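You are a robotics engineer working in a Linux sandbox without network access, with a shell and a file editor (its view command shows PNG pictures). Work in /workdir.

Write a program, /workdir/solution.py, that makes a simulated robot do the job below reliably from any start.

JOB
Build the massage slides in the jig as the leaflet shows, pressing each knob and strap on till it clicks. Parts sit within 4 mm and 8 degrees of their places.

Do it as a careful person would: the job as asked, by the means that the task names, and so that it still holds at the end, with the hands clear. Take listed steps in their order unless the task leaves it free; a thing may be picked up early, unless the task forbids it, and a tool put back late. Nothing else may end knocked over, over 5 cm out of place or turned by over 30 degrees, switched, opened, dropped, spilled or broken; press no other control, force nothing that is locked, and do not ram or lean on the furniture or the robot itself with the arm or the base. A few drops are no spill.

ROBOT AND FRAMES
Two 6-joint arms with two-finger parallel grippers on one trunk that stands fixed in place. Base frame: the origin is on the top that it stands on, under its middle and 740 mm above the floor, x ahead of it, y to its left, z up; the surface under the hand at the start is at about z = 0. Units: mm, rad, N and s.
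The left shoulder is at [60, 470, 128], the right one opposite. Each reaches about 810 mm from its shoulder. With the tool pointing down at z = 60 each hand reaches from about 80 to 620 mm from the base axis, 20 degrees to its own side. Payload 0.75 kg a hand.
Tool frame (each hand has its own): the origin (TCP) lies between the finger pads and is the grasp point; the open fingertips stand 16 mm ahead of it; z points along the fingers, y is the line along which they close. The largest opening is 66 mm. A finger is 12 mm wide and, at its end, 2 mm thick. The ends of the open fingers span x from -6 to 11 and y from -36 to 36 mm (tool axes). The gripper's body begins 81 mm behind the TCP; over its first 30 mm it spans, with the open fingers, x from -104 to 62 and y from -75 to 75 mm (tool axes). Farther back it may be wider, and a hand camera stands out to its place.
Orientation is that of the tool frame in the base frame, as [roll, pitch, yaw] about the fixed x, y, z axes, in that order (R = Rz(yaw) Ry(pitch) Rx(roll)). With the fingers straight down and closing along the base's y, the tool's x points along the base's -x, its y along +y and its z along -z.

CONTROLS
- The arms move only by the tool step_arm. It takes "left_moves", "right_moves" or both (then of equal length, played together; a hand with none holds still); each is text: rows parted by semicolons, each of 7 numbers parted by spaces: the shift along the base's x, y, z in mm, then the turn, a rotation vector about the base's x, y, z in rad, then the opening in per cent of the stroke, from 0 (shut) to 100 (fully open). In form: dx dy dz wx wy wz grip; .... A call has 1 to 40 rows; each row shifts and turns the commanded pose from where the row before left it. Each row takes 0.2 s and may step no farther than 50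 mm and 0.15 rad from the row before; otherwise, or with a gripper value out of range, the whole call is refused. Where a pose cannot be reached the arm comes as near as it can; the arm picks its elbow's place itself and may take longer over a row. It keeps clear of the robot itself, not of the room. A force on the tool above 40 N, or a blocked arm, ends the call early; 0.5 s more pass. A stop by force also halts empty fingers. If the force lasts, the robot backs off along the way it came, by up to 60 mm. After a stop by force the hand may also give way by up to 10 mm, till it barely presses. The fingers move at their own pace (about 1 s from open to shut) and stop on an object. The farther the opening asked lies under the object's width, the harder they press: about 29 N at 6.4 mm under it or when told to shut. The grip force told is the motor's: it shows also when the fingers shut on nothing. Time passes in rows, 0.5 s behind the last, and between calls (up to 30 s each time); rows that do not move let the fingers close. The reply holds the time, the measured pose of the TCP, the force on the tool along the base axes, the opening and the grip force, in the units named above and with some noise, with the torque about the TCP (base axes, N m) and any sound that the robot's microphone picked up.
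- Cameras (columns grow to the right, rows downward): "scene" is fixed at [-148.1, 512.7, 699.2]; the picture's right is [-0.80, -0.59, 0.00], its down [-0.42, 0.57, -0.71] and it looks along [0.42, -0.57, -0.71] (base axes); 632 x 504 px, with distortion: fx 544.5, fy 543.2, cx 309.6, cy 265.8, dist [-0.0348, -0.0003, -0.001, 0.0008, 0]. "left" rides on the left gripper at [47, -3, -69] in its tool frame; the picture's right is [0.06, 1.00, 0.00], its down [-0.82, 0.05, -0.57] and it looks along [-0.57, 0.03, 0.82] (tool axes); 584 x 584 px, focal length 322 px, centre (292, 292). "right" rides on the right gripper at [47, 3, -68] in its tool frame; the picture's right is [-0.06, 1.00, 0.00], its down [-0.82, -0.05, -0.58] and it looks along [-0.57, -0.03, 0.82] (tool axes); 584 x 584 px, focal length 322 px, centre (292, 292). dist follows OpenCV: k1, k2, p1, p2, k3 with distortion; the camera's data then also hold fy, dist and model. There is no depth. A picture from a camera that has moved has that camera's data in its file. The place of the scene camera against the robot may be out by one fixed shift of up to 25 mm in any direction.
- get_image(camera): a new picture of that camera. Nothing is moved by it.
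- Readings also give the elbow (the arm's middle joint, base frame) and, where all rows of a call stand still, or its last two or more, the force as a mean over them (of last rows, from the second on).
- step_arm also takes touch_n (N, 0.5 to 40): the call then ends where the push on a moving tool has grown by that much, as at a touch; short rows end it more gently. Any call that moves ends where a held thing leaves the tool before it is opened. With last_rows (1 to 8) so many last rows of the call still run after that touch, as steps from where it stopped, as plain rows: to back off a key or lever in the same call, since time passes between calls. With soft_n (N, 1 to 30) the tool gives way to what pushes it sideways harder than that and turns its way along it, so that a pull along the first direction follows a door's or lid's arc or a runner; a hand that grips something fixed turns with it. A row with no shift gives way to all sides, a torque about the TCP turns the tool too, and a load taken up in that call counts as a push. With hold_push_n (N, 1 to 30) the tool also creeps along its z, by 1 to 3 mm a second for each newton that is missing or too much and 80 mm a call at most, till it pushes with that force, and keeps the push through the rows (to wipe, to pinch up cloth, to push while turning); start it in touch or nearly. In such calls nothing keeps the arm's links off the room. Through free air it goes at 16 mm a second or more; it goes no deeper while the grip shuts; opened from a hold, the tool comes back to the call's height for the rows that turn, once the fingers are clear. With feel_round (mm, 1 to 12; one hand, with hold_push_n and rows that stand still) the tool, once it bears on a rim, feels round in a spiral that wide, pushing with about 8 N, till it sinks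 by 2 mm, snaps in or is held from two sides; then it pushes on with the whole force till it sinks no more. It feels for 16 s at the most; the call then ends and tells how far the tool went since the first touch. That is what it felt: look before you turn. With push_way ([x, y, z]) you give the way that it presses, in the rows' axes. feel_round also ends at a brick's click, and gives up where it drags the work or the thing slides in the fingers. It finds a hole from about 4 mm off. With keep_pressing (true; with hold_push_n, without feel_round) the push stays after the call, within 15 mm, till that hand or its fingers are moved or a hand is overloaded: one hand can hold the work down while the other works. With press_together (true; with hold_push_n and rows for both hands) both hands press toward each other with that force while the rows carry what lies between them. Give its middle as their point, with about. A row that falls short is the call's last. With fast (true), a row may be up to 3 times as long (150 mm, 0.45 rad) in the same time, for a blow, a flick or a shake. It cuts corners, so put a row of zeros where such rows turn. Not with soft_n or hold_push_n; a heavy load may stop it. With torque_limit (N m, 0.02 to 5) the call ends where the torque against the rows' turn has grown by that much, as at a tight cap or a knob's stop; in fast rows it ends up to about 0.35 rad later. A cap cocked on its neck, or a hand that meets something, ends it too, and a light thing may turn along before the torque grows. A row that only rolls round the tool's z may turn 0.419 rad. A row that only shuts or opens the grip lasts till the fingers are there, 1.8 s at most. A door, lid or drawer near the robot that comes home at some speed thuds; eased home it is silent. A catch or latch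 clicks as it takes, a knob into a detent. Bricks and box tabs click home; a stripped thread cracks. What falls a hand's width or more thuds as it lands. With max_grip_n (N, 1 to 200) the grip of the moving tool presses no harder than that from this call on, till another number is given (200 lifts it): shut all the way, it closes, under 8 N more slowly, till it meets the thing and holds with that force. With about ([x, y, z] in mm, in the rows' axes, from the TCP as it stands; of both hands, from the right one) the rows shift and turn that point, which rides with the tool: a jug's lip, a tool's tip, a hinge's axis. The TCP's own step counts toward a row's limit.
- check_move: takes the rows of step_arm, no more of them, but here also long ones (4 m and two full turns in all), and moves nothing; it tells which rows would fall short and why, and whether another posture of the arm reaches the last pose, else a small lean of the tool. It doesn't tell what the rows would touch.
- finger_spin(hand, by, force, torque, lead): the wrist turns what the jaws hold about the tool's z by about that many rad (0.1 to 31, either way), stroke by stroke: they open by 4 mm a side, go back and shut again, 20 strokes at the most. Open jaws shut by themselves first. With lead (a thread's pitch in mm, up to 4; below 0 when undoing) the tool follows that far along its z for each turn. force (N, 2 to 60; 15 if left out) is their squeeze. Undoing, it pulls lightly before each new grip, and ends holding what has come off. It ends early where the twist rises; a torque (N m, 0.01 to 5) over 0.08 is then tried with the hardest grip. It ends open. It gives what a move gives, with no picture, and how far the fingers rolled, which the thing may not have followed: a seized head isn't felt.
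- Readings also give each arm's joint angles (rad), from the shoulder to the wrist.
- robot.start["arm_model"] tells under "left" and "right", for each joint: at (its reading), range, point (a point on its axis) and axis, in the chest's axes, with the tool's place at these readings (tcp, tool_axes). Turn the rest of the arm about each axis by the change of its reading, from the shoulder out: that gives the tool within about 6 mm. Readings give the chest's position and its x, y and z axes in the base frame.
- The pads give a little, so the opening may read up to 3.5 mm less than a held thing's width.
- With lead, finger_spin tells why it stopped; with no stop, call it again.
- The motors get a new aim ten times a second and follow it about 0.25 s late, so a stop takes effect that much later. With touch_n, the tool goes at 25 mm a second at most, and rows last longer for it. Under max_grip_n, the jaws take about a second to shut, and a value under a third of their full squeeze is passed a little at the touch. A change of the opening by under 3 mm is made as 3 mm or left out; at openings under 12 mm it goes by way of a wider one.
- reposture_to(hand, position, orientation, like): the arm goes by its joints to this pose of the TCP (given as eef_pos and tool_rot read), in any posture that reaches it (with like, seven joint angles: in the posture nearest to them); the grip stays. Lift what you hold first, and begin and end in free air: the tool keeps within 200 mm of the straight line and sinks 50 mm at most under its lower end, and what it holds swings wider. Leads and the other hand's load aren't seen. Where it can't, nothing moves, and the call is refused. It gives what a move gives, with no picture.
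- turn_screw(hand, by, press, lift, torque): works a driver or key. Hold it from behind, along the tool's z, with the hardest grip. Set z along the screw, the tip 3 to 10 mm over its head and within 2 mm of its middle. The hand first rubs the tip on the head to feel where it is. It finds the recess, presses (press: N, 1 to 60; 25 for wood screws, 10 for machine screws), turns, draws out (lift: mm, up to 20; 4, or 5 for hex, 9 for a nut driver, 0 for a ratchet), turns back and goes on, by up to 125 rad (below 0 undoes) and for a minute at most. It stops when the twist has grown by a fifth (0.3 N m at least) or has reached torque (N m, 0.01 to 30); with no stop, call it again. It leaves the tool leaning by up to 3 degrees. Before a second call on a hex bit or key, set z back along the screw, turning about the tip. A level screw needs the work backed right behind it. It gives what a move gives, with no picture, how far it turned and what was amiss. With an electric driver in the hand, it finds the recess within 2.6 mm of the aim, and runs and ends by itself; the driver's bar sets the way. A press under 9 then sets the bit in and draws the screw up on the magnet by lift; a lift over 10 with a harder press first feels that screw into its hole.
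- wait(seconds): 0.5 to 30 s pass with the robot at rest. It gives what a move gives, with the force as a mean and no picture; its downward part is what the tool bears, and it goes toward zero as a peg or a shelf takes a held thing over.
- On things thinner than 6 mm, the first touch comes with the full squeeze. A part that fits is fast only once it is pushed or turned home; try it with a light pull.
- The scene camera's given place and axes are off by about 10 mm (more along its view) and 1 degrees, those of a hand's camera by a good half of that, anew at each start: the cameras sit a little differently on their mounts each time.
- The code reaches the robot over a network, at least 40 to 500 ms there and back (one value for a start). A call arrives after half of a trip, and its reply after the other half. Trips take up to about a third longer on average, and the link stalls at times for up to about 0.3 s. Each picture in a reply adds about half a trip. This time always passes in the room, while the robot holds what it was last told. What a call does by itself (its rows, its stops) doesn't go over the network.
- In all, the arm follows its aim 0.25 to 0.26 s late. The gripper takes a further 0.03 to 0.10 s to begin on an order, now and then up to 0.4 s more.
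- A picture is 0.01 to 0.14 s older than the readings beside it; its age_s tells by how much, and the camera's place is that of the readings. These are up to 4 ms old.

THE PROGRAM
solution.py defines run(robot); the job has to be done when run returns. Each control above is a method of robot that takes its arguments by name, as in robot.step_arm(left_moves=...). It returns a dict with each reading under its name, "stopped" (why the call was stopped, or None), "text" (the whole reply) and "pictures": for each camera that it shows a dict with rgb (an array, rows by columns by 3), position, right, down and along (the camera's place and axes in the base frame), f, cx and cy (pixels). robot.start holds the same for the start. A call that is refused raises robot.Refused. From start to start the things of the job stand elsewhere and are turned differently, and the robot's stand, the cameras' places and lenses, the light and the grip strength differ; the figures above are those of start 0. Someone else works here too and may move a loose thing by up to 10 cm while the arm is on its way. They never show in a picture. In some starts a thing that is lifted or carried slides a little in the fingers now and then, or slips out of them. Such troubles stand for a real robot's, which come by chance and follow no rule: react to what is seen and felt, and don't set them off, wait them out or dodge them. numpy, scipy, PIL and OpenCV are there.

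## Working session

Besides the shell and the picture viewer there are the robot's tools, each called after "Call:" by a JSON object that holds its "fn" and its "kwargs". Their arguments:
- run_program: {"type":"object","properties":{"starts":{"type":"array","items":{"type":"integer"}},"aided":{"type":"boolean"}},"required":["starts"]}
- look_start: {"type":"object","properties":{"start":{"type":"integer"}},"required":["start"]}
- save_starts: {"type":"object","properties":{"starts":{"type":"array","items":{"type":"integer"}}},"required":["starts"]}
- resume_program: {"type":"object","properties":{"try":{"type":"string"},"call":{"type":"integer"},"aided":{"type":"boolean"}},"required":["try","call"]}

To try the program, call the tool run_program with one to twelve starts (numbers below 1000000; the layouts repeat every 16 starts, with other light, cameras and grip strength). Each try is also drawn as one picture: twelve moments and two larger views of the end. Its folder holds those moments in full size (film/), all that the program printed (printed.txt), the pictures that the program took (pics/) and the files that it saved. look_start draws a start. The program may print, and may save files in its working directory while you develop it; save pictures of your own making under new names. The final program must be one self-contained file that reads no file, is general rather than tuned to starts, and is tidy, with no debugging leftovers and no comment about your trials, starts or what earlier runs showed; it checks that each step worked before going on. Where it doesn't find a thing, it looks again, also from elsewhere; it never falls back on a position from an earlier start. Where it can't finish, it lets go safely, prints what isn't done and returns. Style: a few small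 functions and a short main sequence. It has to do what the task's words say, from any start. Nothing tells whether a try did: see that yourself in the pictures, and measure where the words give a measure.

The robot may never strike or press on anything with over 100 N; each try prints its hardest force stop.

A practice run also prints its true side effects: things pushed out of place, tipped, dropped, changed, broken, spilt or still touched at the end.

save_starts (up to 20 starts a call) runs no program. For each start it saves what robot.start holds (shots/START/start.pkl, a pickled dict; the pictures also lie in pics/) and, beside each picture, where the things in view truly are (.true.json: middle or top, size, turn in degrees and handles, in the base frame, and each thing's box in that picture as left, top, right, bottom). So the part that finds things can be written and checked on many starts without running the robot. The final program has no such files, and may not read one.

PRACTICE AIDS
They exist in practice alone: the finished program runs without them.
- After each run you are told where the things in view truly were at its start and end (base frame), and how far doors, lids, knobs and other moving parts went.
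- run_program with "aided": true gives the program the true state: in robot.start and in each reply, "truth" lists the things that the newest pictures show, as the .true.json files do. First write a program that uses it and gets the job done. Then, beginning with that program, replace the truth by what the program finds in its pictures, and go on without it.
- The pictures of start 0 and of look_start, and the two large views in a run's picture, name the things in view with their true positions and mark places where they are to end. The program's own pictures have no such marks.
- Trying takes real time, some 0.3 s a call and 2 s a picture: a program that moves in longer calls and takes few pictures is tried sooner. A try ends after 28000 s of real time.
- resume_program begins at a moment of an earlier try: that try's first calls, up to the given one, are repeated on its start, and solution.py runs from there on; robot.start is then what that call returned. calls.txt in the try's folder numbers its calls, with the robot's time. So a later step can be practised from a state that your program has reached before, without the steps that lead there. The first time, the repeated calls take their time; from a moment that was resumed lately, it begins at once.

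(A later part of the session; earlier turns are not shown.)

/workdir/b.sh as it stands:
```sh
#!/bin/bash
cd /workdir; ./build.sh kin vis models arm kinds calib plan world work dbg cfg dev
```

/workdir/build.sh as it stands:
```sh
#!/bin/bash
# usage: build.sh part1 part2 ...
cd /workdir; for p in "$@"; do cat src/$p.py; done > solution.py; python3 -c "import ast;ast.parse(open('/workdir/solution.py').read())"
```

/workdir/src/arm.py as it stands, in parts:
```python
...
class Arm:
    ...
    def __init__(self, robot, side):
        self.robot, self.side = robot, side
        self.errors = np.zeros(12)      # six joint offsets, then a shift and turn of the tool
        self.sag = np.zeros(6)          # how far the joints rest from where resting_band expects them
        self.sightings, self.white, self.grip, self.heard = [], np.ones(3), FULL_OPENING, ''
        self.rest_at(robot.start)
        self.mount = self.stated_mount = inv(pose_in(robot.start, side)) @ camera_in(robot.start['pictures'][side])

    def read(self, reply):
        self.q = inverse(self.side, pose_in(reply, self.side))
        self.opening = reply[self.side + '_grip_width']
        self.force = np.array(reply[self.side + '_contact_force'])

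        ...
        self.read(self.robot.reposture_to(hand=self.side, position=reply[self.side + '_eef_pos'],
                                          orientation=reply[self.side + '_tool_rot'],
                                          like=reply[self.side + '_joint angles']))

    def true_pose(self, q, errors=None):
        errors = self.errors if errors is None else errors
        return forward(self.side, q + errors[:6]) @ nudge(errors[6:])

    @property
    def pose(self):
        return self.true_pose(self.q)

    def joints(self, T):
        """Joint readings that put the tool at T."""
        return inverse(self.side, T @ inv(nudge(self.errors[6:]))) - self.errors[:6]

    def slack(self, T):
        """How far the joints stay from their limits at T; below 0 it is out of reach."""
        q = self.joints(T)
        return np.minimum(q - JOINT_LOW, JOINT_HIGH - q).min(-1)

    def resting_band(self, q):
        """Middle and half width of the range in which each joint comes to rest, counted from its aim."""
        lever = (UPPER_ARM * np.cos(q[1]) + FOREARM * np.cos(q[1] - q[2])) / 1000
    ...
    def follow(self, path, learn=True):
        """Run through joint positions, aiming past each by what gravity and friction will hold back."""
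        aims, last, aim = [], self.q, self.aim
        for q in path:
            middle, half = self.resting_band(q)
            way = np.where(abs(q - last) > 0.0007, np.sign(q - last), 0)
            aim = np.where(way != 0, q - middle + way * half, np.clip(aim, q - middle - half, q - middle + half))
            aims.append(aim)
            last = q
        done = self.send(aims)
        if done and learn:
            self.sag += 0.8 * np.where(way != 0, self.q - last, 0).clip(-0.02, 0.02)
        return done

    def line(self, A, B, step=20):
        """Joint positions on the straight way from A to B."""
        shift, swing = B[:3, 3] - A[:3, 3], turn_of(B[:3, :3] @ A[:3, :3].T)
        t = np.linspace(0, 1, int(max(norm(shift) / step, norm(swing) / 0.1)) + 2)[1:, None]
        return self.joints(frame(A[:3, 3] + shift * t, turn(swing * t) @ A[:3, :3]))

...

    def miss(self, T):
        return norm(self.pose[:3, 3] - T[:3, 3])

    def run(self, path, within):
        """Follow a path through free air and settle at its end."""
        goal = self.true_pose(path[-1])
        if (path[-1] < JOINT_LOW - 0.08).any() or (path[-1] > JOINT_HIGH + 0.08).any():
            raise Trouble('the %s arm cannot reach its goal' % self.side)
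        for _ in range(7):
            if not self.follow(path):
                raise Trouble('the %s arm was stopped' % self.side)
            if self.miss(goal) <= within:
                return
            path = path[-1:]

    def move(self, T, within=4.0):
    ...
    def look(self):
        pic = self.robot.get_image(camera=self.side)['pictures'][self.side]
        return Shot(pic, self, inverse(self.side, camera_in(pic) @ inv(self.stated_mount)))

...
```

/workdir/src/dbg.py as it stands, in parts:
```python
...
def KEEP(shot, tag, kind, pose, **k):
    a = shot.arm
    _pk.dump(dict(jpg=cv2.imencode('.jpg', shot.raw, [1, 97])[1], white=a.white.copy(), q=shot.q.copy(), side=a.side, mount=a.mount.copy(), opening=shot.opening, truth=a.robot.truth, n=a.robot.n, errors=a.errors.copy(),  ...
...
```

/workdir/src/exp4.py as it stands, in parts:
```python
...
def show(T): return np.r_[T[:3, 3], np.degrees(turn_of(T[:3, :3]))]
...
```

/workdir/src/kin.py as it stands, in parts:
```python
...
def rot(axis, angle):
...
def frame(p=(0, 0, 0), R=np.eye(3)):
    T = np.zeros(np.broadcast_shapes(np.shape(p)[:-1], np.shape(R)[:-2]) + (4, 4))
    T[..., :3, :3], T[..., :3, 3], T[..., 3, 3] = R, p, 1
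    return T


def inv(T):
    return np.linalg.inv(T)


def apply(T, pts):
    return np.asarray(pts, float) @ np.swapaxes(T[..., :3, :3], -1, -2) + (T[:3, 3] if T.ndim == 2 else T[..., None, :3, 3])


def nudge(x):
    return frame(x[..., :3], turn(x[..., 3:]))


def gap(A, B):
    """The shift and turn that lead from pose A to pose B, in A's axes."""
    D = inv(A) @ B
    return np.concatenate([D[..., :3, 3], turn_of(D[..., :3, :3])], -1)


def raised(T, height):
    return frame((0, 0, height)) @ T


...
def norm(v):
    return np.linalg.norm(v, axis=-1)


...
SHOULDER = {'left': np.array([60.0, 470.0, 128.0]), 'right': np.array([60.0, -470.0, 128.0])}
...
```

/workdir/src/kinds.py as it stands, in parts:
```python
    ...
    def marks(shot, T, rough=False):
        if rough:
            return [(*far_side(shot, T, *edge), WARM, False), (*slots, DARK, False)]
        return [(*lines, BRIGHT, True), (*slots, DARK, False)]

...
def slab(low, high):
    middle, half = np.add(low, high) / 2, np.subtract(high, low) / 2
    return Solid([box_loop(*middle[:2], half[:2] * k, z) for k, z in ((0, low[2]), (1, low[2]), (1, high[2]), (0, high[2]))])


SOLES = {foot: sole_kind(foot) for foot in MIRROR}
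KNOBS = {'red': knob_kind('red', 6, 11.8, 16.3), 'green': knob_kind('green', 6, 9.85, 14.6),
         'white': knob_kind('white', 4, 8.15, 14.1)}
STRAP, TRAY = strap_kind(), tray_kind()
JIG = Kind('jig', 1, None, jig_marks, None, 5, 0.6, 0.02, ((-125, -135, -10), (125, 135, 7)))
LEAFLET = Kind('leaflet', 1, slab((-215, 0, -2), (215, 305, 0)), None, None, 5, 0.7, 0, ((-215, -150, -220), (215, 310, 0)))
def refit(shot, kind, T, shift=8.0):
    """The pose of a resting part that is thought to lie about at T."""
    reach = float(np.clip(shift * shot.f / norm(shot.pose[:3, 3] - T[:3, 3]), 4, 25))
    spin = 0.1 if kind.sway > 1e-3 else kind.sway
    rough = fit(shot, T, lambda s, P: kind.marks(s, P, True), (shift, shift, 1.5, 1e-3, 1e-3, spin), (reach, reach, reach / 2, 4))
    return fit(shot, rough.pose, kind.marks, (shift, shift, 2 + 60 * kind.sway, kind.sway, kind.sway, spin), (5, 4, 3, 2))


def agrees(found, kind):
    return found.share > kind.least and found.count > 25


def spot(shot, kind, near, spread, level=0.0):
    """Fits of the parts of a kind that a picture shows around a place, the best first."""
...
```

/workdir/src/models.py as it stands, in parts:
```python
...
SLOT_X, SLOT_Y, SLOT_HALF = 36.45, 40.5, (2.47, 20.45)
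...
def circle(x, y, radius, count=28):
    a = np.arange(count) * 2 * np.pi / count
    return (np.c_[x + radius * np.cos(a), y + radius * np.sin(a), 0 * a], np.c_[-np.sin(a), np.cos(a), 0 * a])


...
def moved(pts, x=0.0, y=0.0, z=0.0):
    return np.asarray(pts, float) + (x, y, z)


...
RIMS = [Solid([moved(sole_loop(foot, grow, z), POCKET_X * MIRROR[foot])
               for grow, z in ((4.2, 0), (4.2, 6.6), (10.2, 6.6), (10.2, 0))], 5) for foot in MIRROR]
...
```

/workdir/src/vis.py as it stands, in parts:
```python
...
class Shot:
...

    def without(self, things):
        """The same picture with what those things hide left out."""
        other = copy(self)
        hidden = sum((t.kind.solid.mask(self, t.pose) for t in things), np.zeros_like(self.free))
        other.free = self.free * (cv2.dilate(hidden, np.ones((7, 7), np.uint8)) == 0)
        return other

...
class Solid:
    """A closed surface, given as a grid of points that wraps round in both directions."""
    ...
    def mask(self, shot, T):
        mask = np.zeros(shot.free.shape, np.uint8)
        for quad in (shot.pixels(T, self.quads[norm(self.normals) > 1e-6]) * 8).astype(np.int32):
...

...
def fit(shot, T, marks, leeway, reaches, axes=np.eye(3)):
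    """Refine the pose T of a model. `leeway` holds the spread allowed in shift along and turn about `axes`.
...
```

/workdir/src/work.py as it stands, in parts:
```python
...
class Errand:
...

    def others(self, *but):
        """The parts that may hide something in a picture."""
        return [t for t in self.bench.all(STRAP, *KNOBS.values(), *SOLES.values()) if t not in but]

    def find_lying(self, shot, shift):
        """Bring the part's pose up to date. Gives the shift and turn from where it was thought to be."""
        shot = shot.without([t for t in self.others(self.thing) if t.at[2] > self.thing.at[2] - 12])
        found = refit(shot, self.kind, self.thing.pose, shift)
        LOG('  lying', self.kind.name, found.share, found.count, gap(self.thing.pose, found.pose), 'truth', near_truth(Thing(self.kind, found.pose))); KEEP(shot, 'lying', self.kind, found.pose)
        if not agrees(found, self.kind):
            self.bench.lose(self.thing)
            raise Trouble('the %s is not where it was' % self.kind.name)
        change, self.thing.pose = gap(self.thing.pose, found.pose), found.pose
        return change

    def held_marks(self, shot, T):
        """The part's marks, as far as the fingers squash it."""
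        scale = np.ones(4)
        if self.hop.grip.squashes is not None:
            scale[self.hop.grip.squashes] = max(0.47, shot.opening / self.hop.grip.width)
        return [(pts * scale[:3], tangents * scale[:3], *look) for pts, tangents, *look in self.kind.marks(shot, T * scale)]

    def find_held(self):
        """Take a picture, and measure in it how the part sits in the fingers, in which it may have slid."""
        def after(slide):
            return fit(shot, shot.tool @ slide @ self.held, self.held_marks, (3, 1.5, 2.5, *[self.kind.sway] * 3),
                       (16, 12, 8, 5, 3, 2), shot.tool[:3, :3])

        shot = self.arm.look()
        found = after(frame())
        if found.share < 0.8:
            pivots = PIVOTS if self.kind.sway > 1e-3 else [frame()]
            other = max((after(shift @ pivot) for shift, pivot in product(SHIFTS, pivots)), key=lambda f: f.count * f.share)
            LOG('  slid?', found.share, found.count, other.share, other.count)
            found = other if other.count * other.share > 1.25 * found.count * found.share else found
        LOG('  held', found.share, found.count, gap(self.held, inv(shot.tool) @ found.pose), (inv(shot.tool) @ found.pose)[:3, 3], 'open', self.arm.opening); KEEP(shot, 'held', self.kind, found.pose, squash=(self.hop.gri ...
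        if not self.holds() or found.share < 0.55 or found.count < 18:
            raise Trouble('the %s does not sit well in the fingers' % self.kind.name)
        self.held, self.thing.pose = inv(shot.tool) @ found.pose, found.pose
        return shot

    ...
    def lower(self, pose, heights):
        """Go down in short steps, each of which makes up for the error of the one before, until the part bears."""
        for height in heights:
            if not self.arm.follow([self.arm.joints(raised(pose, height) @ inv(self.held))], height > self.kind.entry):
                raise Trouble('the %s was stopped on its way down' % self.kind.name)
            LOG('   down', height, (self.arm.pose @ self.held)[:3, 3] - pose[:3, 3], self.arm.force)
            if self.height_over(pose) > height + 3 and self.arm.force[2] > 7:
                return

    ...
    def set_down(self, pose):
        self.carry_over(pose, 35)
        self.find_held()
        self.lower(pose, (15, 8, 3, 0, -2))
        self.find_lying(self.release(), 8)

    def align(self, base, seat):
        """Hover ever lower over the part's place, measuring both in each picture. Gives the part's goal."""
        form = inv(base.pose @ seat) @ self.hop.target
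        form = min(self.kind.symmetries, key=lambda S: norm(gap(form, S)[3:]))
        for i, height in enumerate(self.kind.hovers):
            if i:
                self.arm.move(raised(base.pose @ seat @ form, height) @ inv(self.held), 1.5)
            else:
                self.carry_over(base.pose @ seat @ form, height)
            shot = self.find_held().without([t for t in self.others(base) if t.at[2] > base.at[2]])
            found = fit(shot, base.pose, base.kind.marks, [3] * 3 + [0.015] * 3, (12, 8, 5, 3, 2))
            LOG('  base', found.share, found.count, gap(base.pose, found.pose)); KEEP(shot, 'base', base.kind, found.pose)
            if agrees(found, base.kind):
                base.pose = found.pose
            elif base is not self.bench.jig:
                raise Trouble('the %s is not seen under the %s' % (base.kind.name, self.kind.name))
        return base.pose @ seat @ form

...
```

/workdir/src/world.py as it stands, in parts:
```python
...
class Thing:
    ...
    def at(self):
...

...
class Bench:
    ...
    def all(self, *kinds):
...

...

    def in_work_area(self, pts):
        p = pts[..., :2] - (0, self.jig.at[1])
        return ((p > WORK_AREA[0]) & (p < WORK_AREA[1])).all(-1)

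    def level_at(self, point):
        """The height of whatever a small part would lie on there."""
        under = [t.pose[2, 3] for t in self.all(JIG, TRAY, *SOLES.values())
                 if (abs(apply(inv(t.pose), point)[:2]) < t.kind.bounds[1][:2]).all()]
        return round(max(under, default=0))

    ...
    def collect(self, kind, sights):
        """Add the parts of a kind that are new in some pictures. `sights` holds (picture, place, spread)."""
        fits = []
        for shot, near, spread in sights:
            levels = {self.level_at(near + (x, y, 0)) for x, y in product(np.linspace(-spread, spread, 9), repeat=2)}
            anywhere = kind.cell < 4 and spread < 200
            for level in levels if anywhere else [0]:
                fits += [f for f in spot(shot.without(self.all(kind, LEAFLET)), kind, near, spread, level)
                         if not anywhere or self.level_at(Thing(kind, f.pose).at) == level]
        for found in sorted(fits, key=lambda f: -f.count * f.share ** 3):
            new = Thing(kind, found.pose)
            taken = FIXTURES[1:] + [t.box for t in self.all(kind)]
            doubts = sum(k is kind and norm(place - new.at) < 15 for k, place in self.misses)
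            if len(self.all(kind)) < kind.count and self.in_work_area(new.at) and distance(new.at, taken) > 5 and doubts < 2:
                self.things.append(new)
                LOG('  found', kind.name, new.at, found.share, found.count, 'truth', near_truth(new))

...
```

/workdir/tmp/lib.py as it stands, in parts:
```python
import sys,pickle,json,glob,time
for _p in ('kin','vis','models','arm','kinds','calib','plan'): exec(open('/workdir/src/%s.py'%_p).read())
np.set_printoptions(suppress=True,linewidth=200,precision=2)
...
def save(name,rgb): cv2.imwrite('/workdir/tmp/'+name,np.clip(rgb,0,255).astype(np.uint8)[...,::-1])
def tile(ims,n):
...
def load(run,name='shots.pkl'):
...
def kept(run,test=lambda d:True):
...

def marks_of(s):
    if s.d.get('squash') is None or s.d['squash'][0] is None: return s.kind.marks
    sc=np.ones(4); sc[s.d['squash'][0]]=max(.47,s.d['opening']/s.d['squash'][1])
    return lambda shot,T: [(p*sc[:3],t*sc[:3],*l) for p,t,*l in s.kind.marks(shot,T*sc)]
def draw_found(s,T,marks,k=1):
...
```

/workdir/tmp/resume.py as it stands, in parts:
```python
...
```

View /workdir/tmp/m.png

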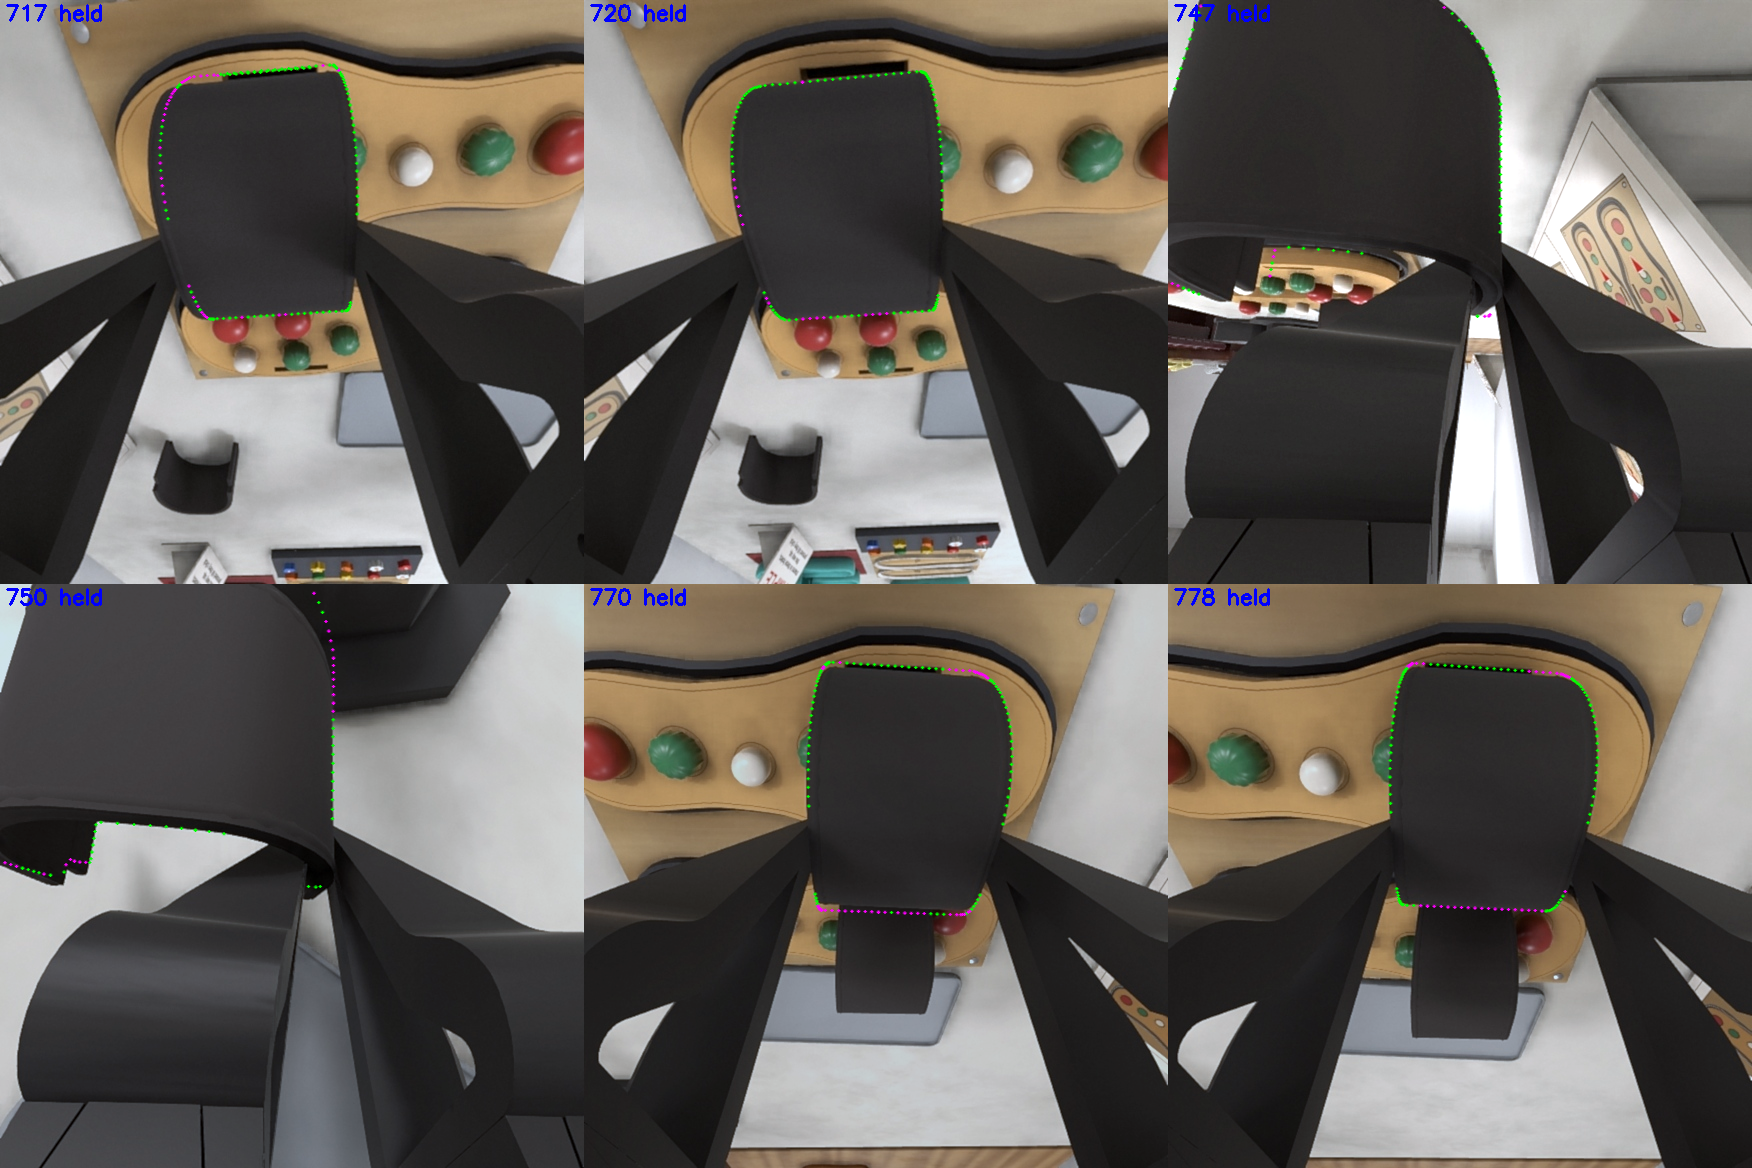

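```bash
cd /workdir/tmp; cat >> lib.py <<'E'
def states(run):
    f=open(glob.glob('/workdir/runs/%s*/'%run)[0]+'states.pkl','rb'); D=[]
    while True:
        try: D.append(pickle.load(f))
        except Exception: return D
E
cat > b.py <<'E'
from lib import *
S={s.n:s for s in kept('017',lambda d:d['tag']=='held')}
st=states('017')[-1]; th=st['things']
jig=[p for n,p,_ in th if n=='jig'][0]
SLOTS=[slab((s*SLOT_X-2.5,SLOT_Y-20.5,-1),(s*SLOT_X+2.5,SLOT_Y+20.5,0)) for s in (-1,1)]
BASE=Solid([moved(circle(0,0,r,8)[0],z=z) for r,z in ((0,0),(115,0),(115,25),(70,30),(70,150),(0,150))])
def masked(s,placed):
    dark=[(r,jig) for r in RIMS]+[(sl,p) for n,p,_ in th if 'sole' in n for sl in SLOTS]+[(STRAP.solid,p) for n,p,pl in th if n=='strap' and pl and placed]+[(BASE,frame(SHOULDER[s.side]*(1,1,0)))]
    o=copy(s); h=sum(so.mask(s,p) for so,p in dark); o.free=s.free*(cv2.dilate(h,np.ones((5,5),np.uint8))==0); return o
def mk(s):
    sc=np.ones(4)
    if s.d['squash'][0] is not None and s.d['opening']<.85*51.6: sc[1]=max(.47,s.d['opening']/51.6)
    return lambda shot,T: [(p*sc[:3],t*sc[:3],*l) for p,t,*l in s.kind.marks(shot,T*sc)]
h747=inv(S[747].tool)@S[747].T@inv(nudge(np.array([-0.77,1.81,3.72,-0.01,0,0.01])))
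ims=[]
for seq,held in (((714,717,720),inv(S[714].tool)@S[714].T),((747,750),h747),((767,770,778),inv(S[767].tool)@S[767].T)):
    for n in seq:
        s=S[n]; m=masked(s,n>740); print(n)
        for view,nm in ((s,'raw'),(m,'masked')):
            for reaches in ((16,12,8,5,3,2),(6,4,3,2)):
                f=fit(view,s.tool@held,mk(s),(3,1.5,2.5,.015,.015,.015),reaches,s.tool[:3,:3]); print('  ',nm,reaches[0],round(f.share,2),f.count,(inv(s.tool)@f.pose)[:3,3],np.degrees(gap(held,inv(s.tool)@f.pose)[3:]))
        s.masked=m
        if n not in (714,767): ims.append(cv2.resize(draw_found(s,f.pose,mk(s)),None,fx=.8,fy=.8,interpolation=cv2.INTER_AREA))
save('m.png',tile(ims,3))
E
python3 b.py
```

```text
714
   raw 16 1.0 118 [ 3.44 -0.63 62.08] [-0.04 -0.   -0.03]
   raw 6 1.0 118 [ 3.44 -0.63 62.08] [-0.04 -0.   -0.03]
   masked 16 1.0 118 [ 3.44 -0.63 62.08] [-0.04 -0.   -0.03]
   masked 6 1.0 118 [ 3.44 -0.63 62.08] [-0.04 -0.   -0.03]
717
   raw 16 0.85 106 [ 2.83 -0.46 62.24] [ 0.12 -0.19  0.22]
   raw 6 0.85 106 [ 2.83 -0.46 62.24] [ 0.12 -0.19  0.22]
   masked 16 0.97 96 [ 2.84 -0.46 62.29] [ 0.09 -0.15  0.23]
   masked 6 0.97 96 [ 2.84 -0.46 62.29] [ 0.09 -0.14  0.23]
720
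   raw 16 0.85 110 [ 2.94 -0.47 61.66] [-0.14 -0.7   0.24]
   raw 6 0.85 110 [ 2.94 -0.47 61.66] [-0.14 -0.7   0.24]
   masked 16 0.92 98 [ 2.98 -0.46 61.66] [-0.13 -0.62  0.25]
   masked 6 0.92 98 [ 2.98 -0.46 61.66] [-0.13 -0.62  0.25]
747
   raw 16 0.82 51 [  2.31 -37.    27.69] [-0.49 -0.02  0.48]
   raw 6 0.63 47 [  1.27 -36.77  30.18] [-0.76 -0.14 -0.15]
   masked 16 0.85 45 [  2.4  -36.95  27.67] [-0.14 -0.02  0.68]
   masked 6 0.75 43 [  2.2  -36.74  29.81] [ 0.04 -0.04  0.54]
750
   raw 16 0.48 32 [  2.1  -37.65  28.09] [ 0.63 -0.08  0.66]
   raw 6 0.56 42 [  1.53 -36.61  30.23] [ 0.13 -0.11  0.47]
   masked 16 0.74 34 [  2.47 -36.99  27.63] [ 0.51 -0.18  0.79]
   masked 6 0.59 33 [  1.38 -36.58  30.29] [ 0.23 -0.13  0.45]
767
   raw 16 1.0 120 [ 3.21 -0.8  60.74] [ 0.08 -0.06 -0.01]
   raw 6 1.0 120 [ 3.21 -0.8  60.74] [ 0.08 -0.06 -0.01]
   masked 16 1.0 120 [ 3.21 -0.8  60.74] [ 0.08 -0.06 -0.01]
   masked 6 1.0 120 [ 3.21 -0.8  60.74] [ 0.08 -0.06 -0.01]
770
   raw 16 0.75 95 [ 3.42 -0.07 63.4 ] [-0.61  0.01 -0.22]
   raw 6 0.75 95 [ 3.42 -0.07 63.4 ] [-0.61  0.01 -0.22]
   masked 16 0.97 88 [ 3.41 -0.07 63.43] [-0.61 -0.   -0.21]
   masked 6 0.97 88 [ 3.41 -0.07 63.43] [-0.61 -0.01 -0.21]
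778
   raw 16 0.74 95 [ 3.5  -0.24 62.72] [-0.52  0.32 -0.22]
   raw 6 0.74 95 [ 3.5  -0.24 62.72] [-0.52  0.32 -0.22]
   masked 16 0.97 93 [ 3.51 -0.22 62.73] [-0.54  0.31 -0.21]
   masked 6 0.97 93 [ 3.51 -0.23 62.73] [-0.54  0.31 -0.21]
```

View /workdir/tmp/m.png

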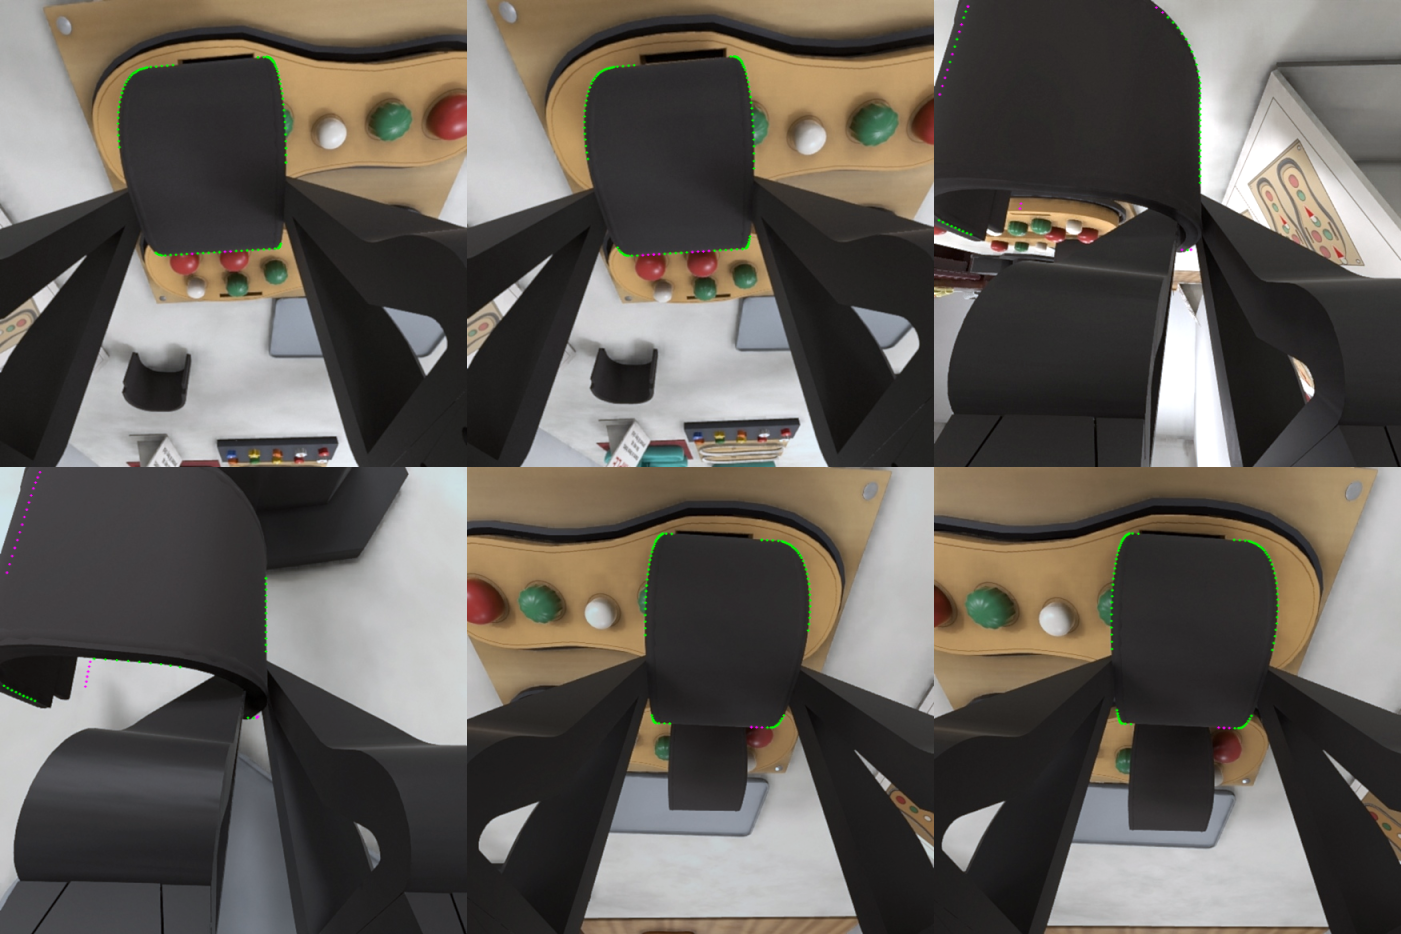

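```bash
cd /workdir/tmp; cat > c.py <<'E'
exec(open('b.py').read().split("ims=[]")[0])
ims=[]
S15={s.n:s for s in kept('015',lambda d:d['tag']=='held' and d['kind']=='strap')}
for s in S15.values(): s.d['squash']=(None,4.6)
PADS = frame((2.5, 0, 11))
SHIFTS = [frame(p) for p in ((0, 0, 0), (5, 0, 0), (-5, 0, 0), (0, 0, 5))]
PIVOTS = [PADS @ frame(R=rot(Y, a)) @ inv(PADS) for a in np.arange(-7, 8) * 0.07]
for s,held in ((S[747],h747),(S[750],h747),(S15[666],inv(S15[661].tool)@S15[661].T),(S15[694],inv(S15[689].tool)@S15[689].T)):
    m=masked(s,True); s.masked=m
    for sway in (.05,.1):
        for reaches in ((16,12,8,5,3,2),(25,20,16,12,8,5,3,2)):
            f=fit(m,s.tool@held,mk(s),(3,1.5,2.5,sway,sway,sway),reaches,s.tool[:3,:3]); print(s.n,sway,reaches[0],round(f.share,2),f.count,(inv(s.tool)@f.pose)[:3,3],np.degrees(gap(held,inv(s.tool)@f.pose)[3:]))
    t=time.time(); f=max((fit(m,s.tool@a@b@held,mk(s),(3,1.5,2.5,sway,sway,sway),(16,12,8,5,3,2),s.tool[:3,:3]) for a in SHIFTS for b in PIVOTS),key=lambda f:f.count*f.share)
    print('   multi',round(f.share,2),f.count,(inv(s.tool)@f.pose)[:3,3],np.degrees(gap(held,inv(s.tool)@f.pose)[3:]),time.time()-t)
    ims.append(cv2.resize(draw_found(s,f.pose,mk(s)),None,fx=.7,fy=.7,interpolation=cv2.INTER_AREA))
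save('m.png',tile(ims,4))
E
python3 c.py
```

```text
747 0.05 16 0.88 49 [  3.1  -37.55  29.29] [-1.32 -0.28 -0.32]
747 0.05 25 0.87 45 [  2.46 -37.24  27.96] [-0.37 -0.9   1.06]
747 0.1 16 0.89 49 [  3.14 -37.46  29.48] [-2.   -0.17 -0.22]
747 0.1 25 0.96 51 [  2.68 -38.66  28.26] [-0.52 -4.72  1.17]
   multi 0.96 51 [  2.69 -38.65  28.25] [-0.48 -4.71  1.18] 0.770897388458252
750 0.05 16 1.0 49 [  2.67 -38.64  28.2 ] [ 0.18 -4.61  1.25]
750 0.05 25 1.0 49 [  2.67 -38.64  28.2 ] [ 0.18 -4.61  1.25]
750 0.1 16 1.0 49 [  2.68 -38.65  28.21] [ 0.17 -4.65  1.3 ]
750 0.1 25 1.0 49 [  2.68 -38.65  28.21] [ 0.17 -4.65  1.3 ]
   multi 1.0 49 [  2.68 -38.65  28.21] [ 0.17 -4.65  1.3 ] 0.7433481216430664
666 0.05 16 0.87 26 [  6.96 -36.55  25.56] [1.57 1.38 0.06]
666 0.05 25 0.86 24 [  7.28 -36.45  25.34] [-0.11  1.08  0.22]
666 0.1 16 0.9 26 [  7.28 -36.46  25.14] [-0.12  1.51  0.29]
666 0.1 25 1.0 41 [  6.4  -36.69  25.16] [ 7.84  1.72 -0.02]
   multi 0.92 45 [  7.62 -36.54  25.27] [8.26 2.56 1.17] 0.6436853408813477
694 0.05 16 1.0 29 [  9.11 -36.98  25.07] [0.41 0.31 0.16]
694 0.05 25 1.0 29 [  9.11 -36.98  25.07] [0.41 0.31 0.16]
694 0.1 16 1.0 29 [  9.11 -36.96  24.94] [0.44 0.38 0.24]
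694 0.1 25 1.0 29 [  9.11 -36.96  24.93] [0.44 0.38 0.24]
   multi 1.0 31 [  8.84 -36.94  24.92] [0.56 0.15 0.48] 0.6463305950164795
```

View /workdir/tmp/m.png

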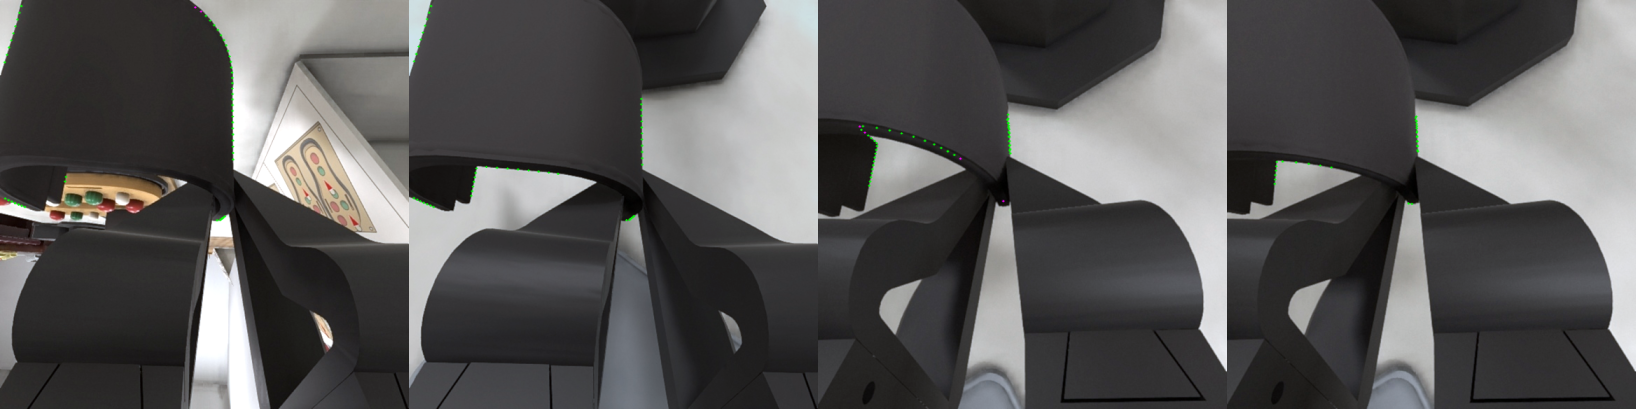

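```bash
cd /workdir; python3 - <<'E'
def sub(f,*pairs):
    s=open('src/%s.py'%f).read()
    for a,b in pairs:
        assert s.count(a)==1,(f,a,s.count(a))
        s=s.replace(a,b)
    open('src/%s.py'%f,'w').write(s)
open('tmp/sub.py','w').write('''def sub(f,*pairs):
    s=open('/workdir/src/%s.py'%f).read()
    for a,b in pairs:
        assert s.count(a)==1,(f,a,s.count(a))
        s=s.replace(a,b)
    open('/workdir/src/%s.py'%f,'w').write(s)
''')
sub('vis',('''    def without(self, things):
        """The same picture with what those things hide left out."""
        other = copy(self)
        hidden = sum((t.kind.solid.mask(self, t.pose) for t in things), np.zeros_like(self.free))
''','''    def without(self, shapes):
        """The same picture with some (solid, pose) left out."""
        other = copy(self)
        hidden = sum((solid.mask(self, T) for solid, T in shapes), np.zeros_like(self.free))
'''))
sub('kinds',('''SOLES = {foot: sole_kind''','''SLOTS = [slab((x - SLOT_HALF[0], SLOT_Y - SLOT_HALF[1], -1), (x + SLOT_HALF[0], SLOT_Y + SLOT_HALF[1], 0))
         for x in (-SLOT_X, SLOT_X)]
ARM_FOOT = Solid([moved(circle(0, 0, r, 8)[0], z=z) for r, z in ((0, 0), (115, 0), (115, 25), (70, 30), (70, 150), (0, 150))])
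SOLES = {foot: sole_kind'''))
sub('world',('''    @property
    def box(self):
        return box(self.pose, *self.kind.bounds)
''','''    @property
    def box(self):
        return box(self.pose, *self.kind.bounds)

    @property
    def shape(self):
        return self.kind.solid, self.pose
'''),
('''    def in_work_area(self''','''    def backdrop(self, kind):
        """The shapes against which a part's outline does not show."""
        if kind is not STRAP:
            return []
        return ([(rim, self.jig.pose) for rim in RIMS] + [(ARM_FOOT, frame(p * (1, 1, 0))) for p in SHOULDER.values()]
                + [(slot, sole.pose) for slot, sole in product(SLOTS, self.all(*SOLES.values()))]
                + [t.shape for t in self.all(STRAP) if t.placed])

    def in_work_area(self'''),
('''            for level in levels if anywhere else [0]:
                fits += [f for f in spot(shot.without(self.all(kind, LEAFLET)), kind, near, spread, level)
''','''            view = shot.without([t.shape for t in self.all(kind, LEAFLET)] + self.backdrop(kind))
            for level in levels if anywhere else [0]:
                fits += [f for f in spot(view, kind, near, spread, level)
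'''))
sub('arm',('''        self.sightings, self.white''','''        self.shoulder_way = 0.0         # the direction in which the shoulder last turned
        self.sightings, self.white'''),
('''            aims.append(aim)
            last = q
''','''            aims.append(aim)
            last, self.shoulder_way = q, way[1] or self.shoulder_way
'''),
('''    def line(self, A''','''    def steer(self, T, point=(2.5, 0, 16)):
        """Joints for a small move to T. The shoulder has the most friction: rather than turn it back or by very
        little, the tool is tilted slightly about a point of its own."""
        def tilted(angle):
            about = frame(apply(T, point), rot(Z, q[0]))
            return self.joints(about @ frame(R=rot(Y, angle)) @ inv(about) @ T)

        q = self.joints(T)
        if abs(q[1] - self.q[1]) > 0.015 or (q[1] - self.q[1]) * self.shoulder_way > 0.004:
            return q
        angle = 0.01 * (self.q[1] - q[1]) / (tilted(0.01)[1] - q[1])
        return tilted(angle) if abs(angle) < 0.02 else q

    def line(self, A'''),
('''    def miss(self, T):
        return norm(self.pose[:3, 3] - T[:3, 3])

''',''),
('''            if self.miss(goal) <= within:
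                return
            path = path[-1:]
''','''            if norm(gap(self.pose, goal)[:3]) <= within:
                return
            path = [self.steer(goal)]
'''))
sub('work',('''        """The parts that may hide something in a picture."""
        return [t for t in self.bench.all(STRAP, *KNOBS.values(), *SOLES.values()) if t not in but]
''','''        """The shapes of the parts that may hide it in a picture: those that reach above a height."""
        return [t.shape for t in self.bench.all(STRAP, *KNOBS.values(), *SOLES.values()) if t is not but and t.at[2] > above]
'''),('def others(self, *but):','def others(self, but=None, above=0.0):'),
('''shot.without([t for t in self.others(self.thing) if t.at[2] > self.thing.at[2] - 12])
        found = refit(shot, self.kind, self.thing.pose, shift)
''','''shot.without(self.others(self.thing, self.thing.at[2] - 12) + self.bench.backdrop(self.kind))
        found = refit(shot, self.kind, self.thing.pose, shift)
        if not agrees(found, self.kind):
            found = [*spot(shot, self.kind, self.thing.at, 15, self.bench.level_at(self.thing.at, self.thing)), found][0]
'''),
('''        scale = np.ones(4)
        if self.hop.grip.squashes is not None:
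            scale[self.hop.grip.squashes] = max(0.47, shot.opening / self.hop.grip.width)
''','''        scale, grip = np.ones(4), self.hop.grip
        if grip.squashes is not None and shot.opening < 0.85 * grip.width:
            scale[grip.squashes] = max(0.47, shot.opening / grip.width)
'''),
('''            return fit(shot, shot.tool @ slide @ self.held, self.held_marks, (3, 1.5, 2.5, *[self.kind.sway] * 3),
                       (16, 12, 8, 5, 3, 2), shot.tool[:3, :3])

        shot = self.arm.look()
        found = after(frame())
        if found.share < 0.8:
''','''            return fit(view, shot.tool @ slide @ self.held, self.held_marks, (3, 1.5, 2.5, sway, sway, sway),
                       (25, 20, 16, 12, 8, 5, 3, 2)[2 * self.hop.grip.final:], shot.tool[:3, :3])

        shot, sway = self.arm.look(), self.kind.sway if self.hop.grip.final else 0.1
        view = shot.without(self.bench.backdrop(self.kind))
        found = after(frame())
        if found.share < 0.85:
'''),
("KEEP(shot, 'held'","KEEP(view, 'held'"),
('''            if not self.arm.follow([self.arm.joints(raised(pose, height) @ inv(self.held))], height > self.kind.entry):
''','''            q = self.arm.steer(raised(pose, height) @ inv(self.held), self.held[:3, 3])
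            if not self.arm.follow([q], height > self.kind.entry):
'''),
('''self.find_held().without([t for t in self.others(base) if t.at[2] > base.at[2]])''','''self.find_held().without(self.others(base, base.at[2]))'''),
('''        self.lower(pose, (15, 8, 3, 0, -2))''','''        self.lower(pose, (15, 8, 3, 0, -3))'''))
sub('world',('''    def level_at(self, point):
        """The height of whatever a small part would lie on there."""
        under = [t.pose[2, 3] for t in self.all(JIG, TRAY, *SOLES.values())
                 if (abs''','''    def level_at(self, point, but=None):
        """The height of whatever a small part would lie on there."""
        under = [t.pose[2, 3] for t in self.all(JIG, TRAY, *SOLES.values())
                 if t is not but and (abs'''))
E
sed -i "s/sc\[s.d\['squash'\]\[0\]\]=max(.47,s.d\['opening'\]\/s.d\['squash'\]\[1\])/k=s.d['opening']\/s.d['squash'][1]; sc[s.d['squash'][0]]=max(.47,k) if k<.85 else 1/" tmp/lib.py
python3 tmp/resume.py -; ./b.sh
```

```text
(no output)
```

Call:
{"fn": "run_program", "kwargs": {"starts": [0,5,13], "aided": true}}

```text
start 0: the program ran to its end; ended at 1733 s after 865 calls; force stops 0; side effects: none; picture: runs/018_start0/film.png
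truly, at the start (base frame, mm): left-foot massage sole middle [277.0, 312.0, 15.0], turned 94.0 degrees; right-foot massage sole middle [358.0, -502.0, 15.0], turned 77.0 degrees; large red knob middle [299.0, 129.0, 12.0], turned -99.0 degrees; ribbed green knob middle [347.0, 121.0, 11.0], turned -99.0 degrees; small white knob middle [307.0, 176.0, 11.0], turned -99.0 degrees; ribbed green knob middle [260.0, 184.0, 11.0], turned -99.0 degrees; large red knob middle [205.0, 144.0, 12.0], turned -99.0 degrees; ribbed green knob middle [252.0, 137.0, 11.0], turned -99.0 degrees; large red knob middle [354.0, 168.0, 12.0], turned -99.0 degrees; small white knob middle [212.0, 192.0, 11.0], turned -99.0 degrees; sandal strap middle [606.0, 232.0, 26.0], turned 15.0 degrees; large red knob middle [313.0, -344.0, 12.0], turned -103.0 degrees; ribbed green knob middle [231.0, -275.0, 11.0], turned -103.0 degrees; small white knob middle [220.0, -321.0, 11.0], turned -103.0 degrees; ribbed green knob middle [277.0, -286.0, 11.0], turned -103.0 degrees; large red knob middle [266.0, -333.0, 12.0], turned -103.0 degrees
truly, at the end (base frame, mm): left-foot massage sole middle [320.0, -43.0, 24.0], turned -90.0 degrees; right-foot massage sole middle [321.0, -155.0, 24.0], turned -90.0 degrees; large red knob middle [363.0, -60.0, 39.0], turned -97.0 degrees; ribbed green knob middle [329.0, -39.0, 39.0], turned -100.0 degrees; large red knob middle [226.0, -43.0, 39.0], turned -114.0 degrees; ribbed green knob middle [262.0, -43.0, 39.0], turned -86.0 degrees; small white knob middle [296.0, -47.0, 38.0], turned -70.0 degrees; sandal strap middle [361.0, -43.0, 53.0], turned -90.0 degrees; ribbed green knob middle [263.0, -155.0, 39.0], turned -90.0 degrees; small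 white knob middle [297.0, -151.0, 38.0], turned -103.0 degrees; ribbed green knob middle [330.0, -159.0, 39.0], turned -106.0 degrees; large red knob middle [227.0, -155.0, 39.0], turned -74.0 degrees; ribbed green knob middle [364.0, -172.0, 39.0], turned -90.0 degrees; large red knob middle [405.0, -139.0, 39.0], turned -90.0 degrees; sandal strap middle [362.0, -155.0, 53.0], turned -90.0 degrees; star charm middle [316.0, 565.0, 15.0], turned -65.0 degrees
all done

start 5: the program ran to its end; ended at 2560 s after 1266 calls; force stops 1, the hardest at 43 N; side effects: none; picture: runs/018_start5/film.png
truly, at the start (base frame, mm): left-foot massage sole middle [296.0, 90.0, 15.0], turned -69.0 degrees; right-foot massage sole middle [218.0, -741.0, 15.0], turned 35.0 degrees; large red knob middle [266.0, -117.0, 12.0], turned -84.0 degrees; ribbed green knob middle [314.0, -112.0, 11.0], turned -84.0 degrees; small white knob middle [261.0, -69.0, 11.0], turned -84.0 degrees; ribbed green knob middle [213.0, -75.0, 11.0], turned -84.0 degrees; large red knob middle [171.0, -128.0, 12.0], turned -84.0 degrees; ribbed green knob middle [218.0, -122.0, 11.0], turned -84.0 degrees; large red knob middle [309.0, -64.0, 12.0], turned -84.0 degrees; small white knob middle [165.0, -80.0, 11.0], turned -84.0 degrees; sandal strap middle [546.0, 51.0, 26.0], turned 91.0 degrees; large red knob middle [348.0, -527.0, 12.0], turned -91.0 degrees; ribbed green knob middle [253.0, -477.0, 11.0], turned -91.0 degrees; small white knob middle [252.0, -525.0, 11.0], turned -91.0 degrees; ribbed green knob middle [301.0, -478.0, 11.0], turned -91.0 degrees; large red knob middle [300.0, -526.0, 12.0], turned -91.0 degrees
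truly, at the end (base frame, mm): left-foot massage sole middle [320.0, -243.0, 24.0], turned -90.0 degrees; right-foot massage sole middle [321.0, -357.0, 24.0], turned -90.0 degrees; large red knob middle [363.0, -260.0, 38.0], turned -115.0 degrees; ribbed green knob middle [363.0, -226.0, 39.0], turned -123.0 degrees; ribbed green knob middle [262.0, -243.0, 39.0], turned -132.0 degrees; large red knob middle [226.0, -243.0, 39.0], turned -98.0 degrees; ribbed green knob middle [329.0, -239.0, 39.0], turned -117.0 degrees; large red knob middle [404.0, -260.0, 39.0], turned -113.0 degrees; small white knob middle [296.0, -247.0, 38.0], turned -114.0 degrees; sandal strap middle [361.0, -243.0, 53.0], turned -90.0 degrees; ribbed green knob middle [263.0, -357.0, 39.0], turned -60.0 degrees; small white knob middle [297.0, -353.0, 38.0], turned -45.0 degrees; ribbed green knob middle [330.0, -361.0, 39.0], turned -76.0 degrees; large red knob middle [227.0, -357.0, 39.0], turned -45.0 degrees; ribbed green knob middle [364.0, -373.0, 39.0], turned -60.0 degrees; large red knob middle [405.0, -340.0, 39.0], turned -60.0 degrees
all done

start 13: the program ran to its end; ended at 1480 s after 750 calls; force stops 0; side effects: none; picture: runs/018_start13/film.png
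truly, at the start (base frame, mm): left-foot massage sole middle [179.0, 201.0, 15.0], turned 115.0 degrees; right-foot massage sole middle [372.0, -615.0, 15.0], turned -50.0 degrees; large red knob middle [258.0, -9.0, 12.0], turned -79.0 degrees; ribbed green knob middle [305.0, 0.0, 11.0], turned -79.0 degrees; small white knob middle [249.0, 38.0, 11.0], turned -79.0 degrees; ribbed green knob middle [202.0, 28.0, 11.0], turned -79.0 degrees; large red knob middle [164.0, -28.0, 12.0], turned -79.0 degrees; ribbed green knob middle [211.0, -19.0, 11.0], turned -79.0 degrees; large red knob middle [296.0, 47.0, 12.0], turned -79.0 degrees; small white knob middle [155.0, 19.0, 11.0], turned -79.0 degrees; sandal strap middle [407.0, 192.0, 26.0], turned -124.0 degrees; large red knob middle [372.0, -434.0, 12.0], turned -96.0 degrees; ribbed green knob middle [281.0, -377.0, 11.0], turned -96.0 degrees; small white knob middle [276.0, -425.0, 11.0], turned -96.0 degrees; ribbed green knob middle [329.0, -382.0, 11.0], turned -96.0 degrees; large red knob middle [324.0, -429.0, 12.0], turned -96.0 degrees
truly, at the end (base frame, mm): left-foot massage sole middle [321.0, -145.0, 24.0], turned -90.0 degrees; right-foot massage sole middle [320.0, -255.0, 24.0], turned -90.0 degrees; large red knob middle [364.0, -162.0, 39.0], turned -94.0 degrees; ribbed green knob middle [311.0, -1.0, 11.0], turned -79.0 degrees; small white knob middle [254.0, 36.0, 11.0], turned -79.0 degrees; ribbed green knob middle [207.0, 26.0, 11.0], turned -79.0 degrees; large red knob middle [227.0, -145.0, 39.0], turned -94.0 degrees; ribbed green knob middle [217.0, -21.0, 11.0], turned -79.0 degrees; large red knob middle [405.0, -161.0, 39.0], turned -62.0 degrees; small white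 knob middle [160.0, 17.0, 11.0], turned -79.0 degrees; sandal strap middle [407.0, 192.0, 26.0], turned -124.0 degrees; large red knob middle [363.0, -238.0, 39.0], turned -66.0 degrees; ribbed green knob middle [283.0, -376.0, 11.0], turned -91.0 degrees; small white knob middle [258.0, -434.0, 11.0], turned -96.0 degrees; ribbed green knob middle [311.0, -391.0, 11.0], turned -96.0 degrees; large red knob middle [226.0, -255.0, 39.0], turned -51.0 degrees
Trouble('a green knob could not be put in its place')
```

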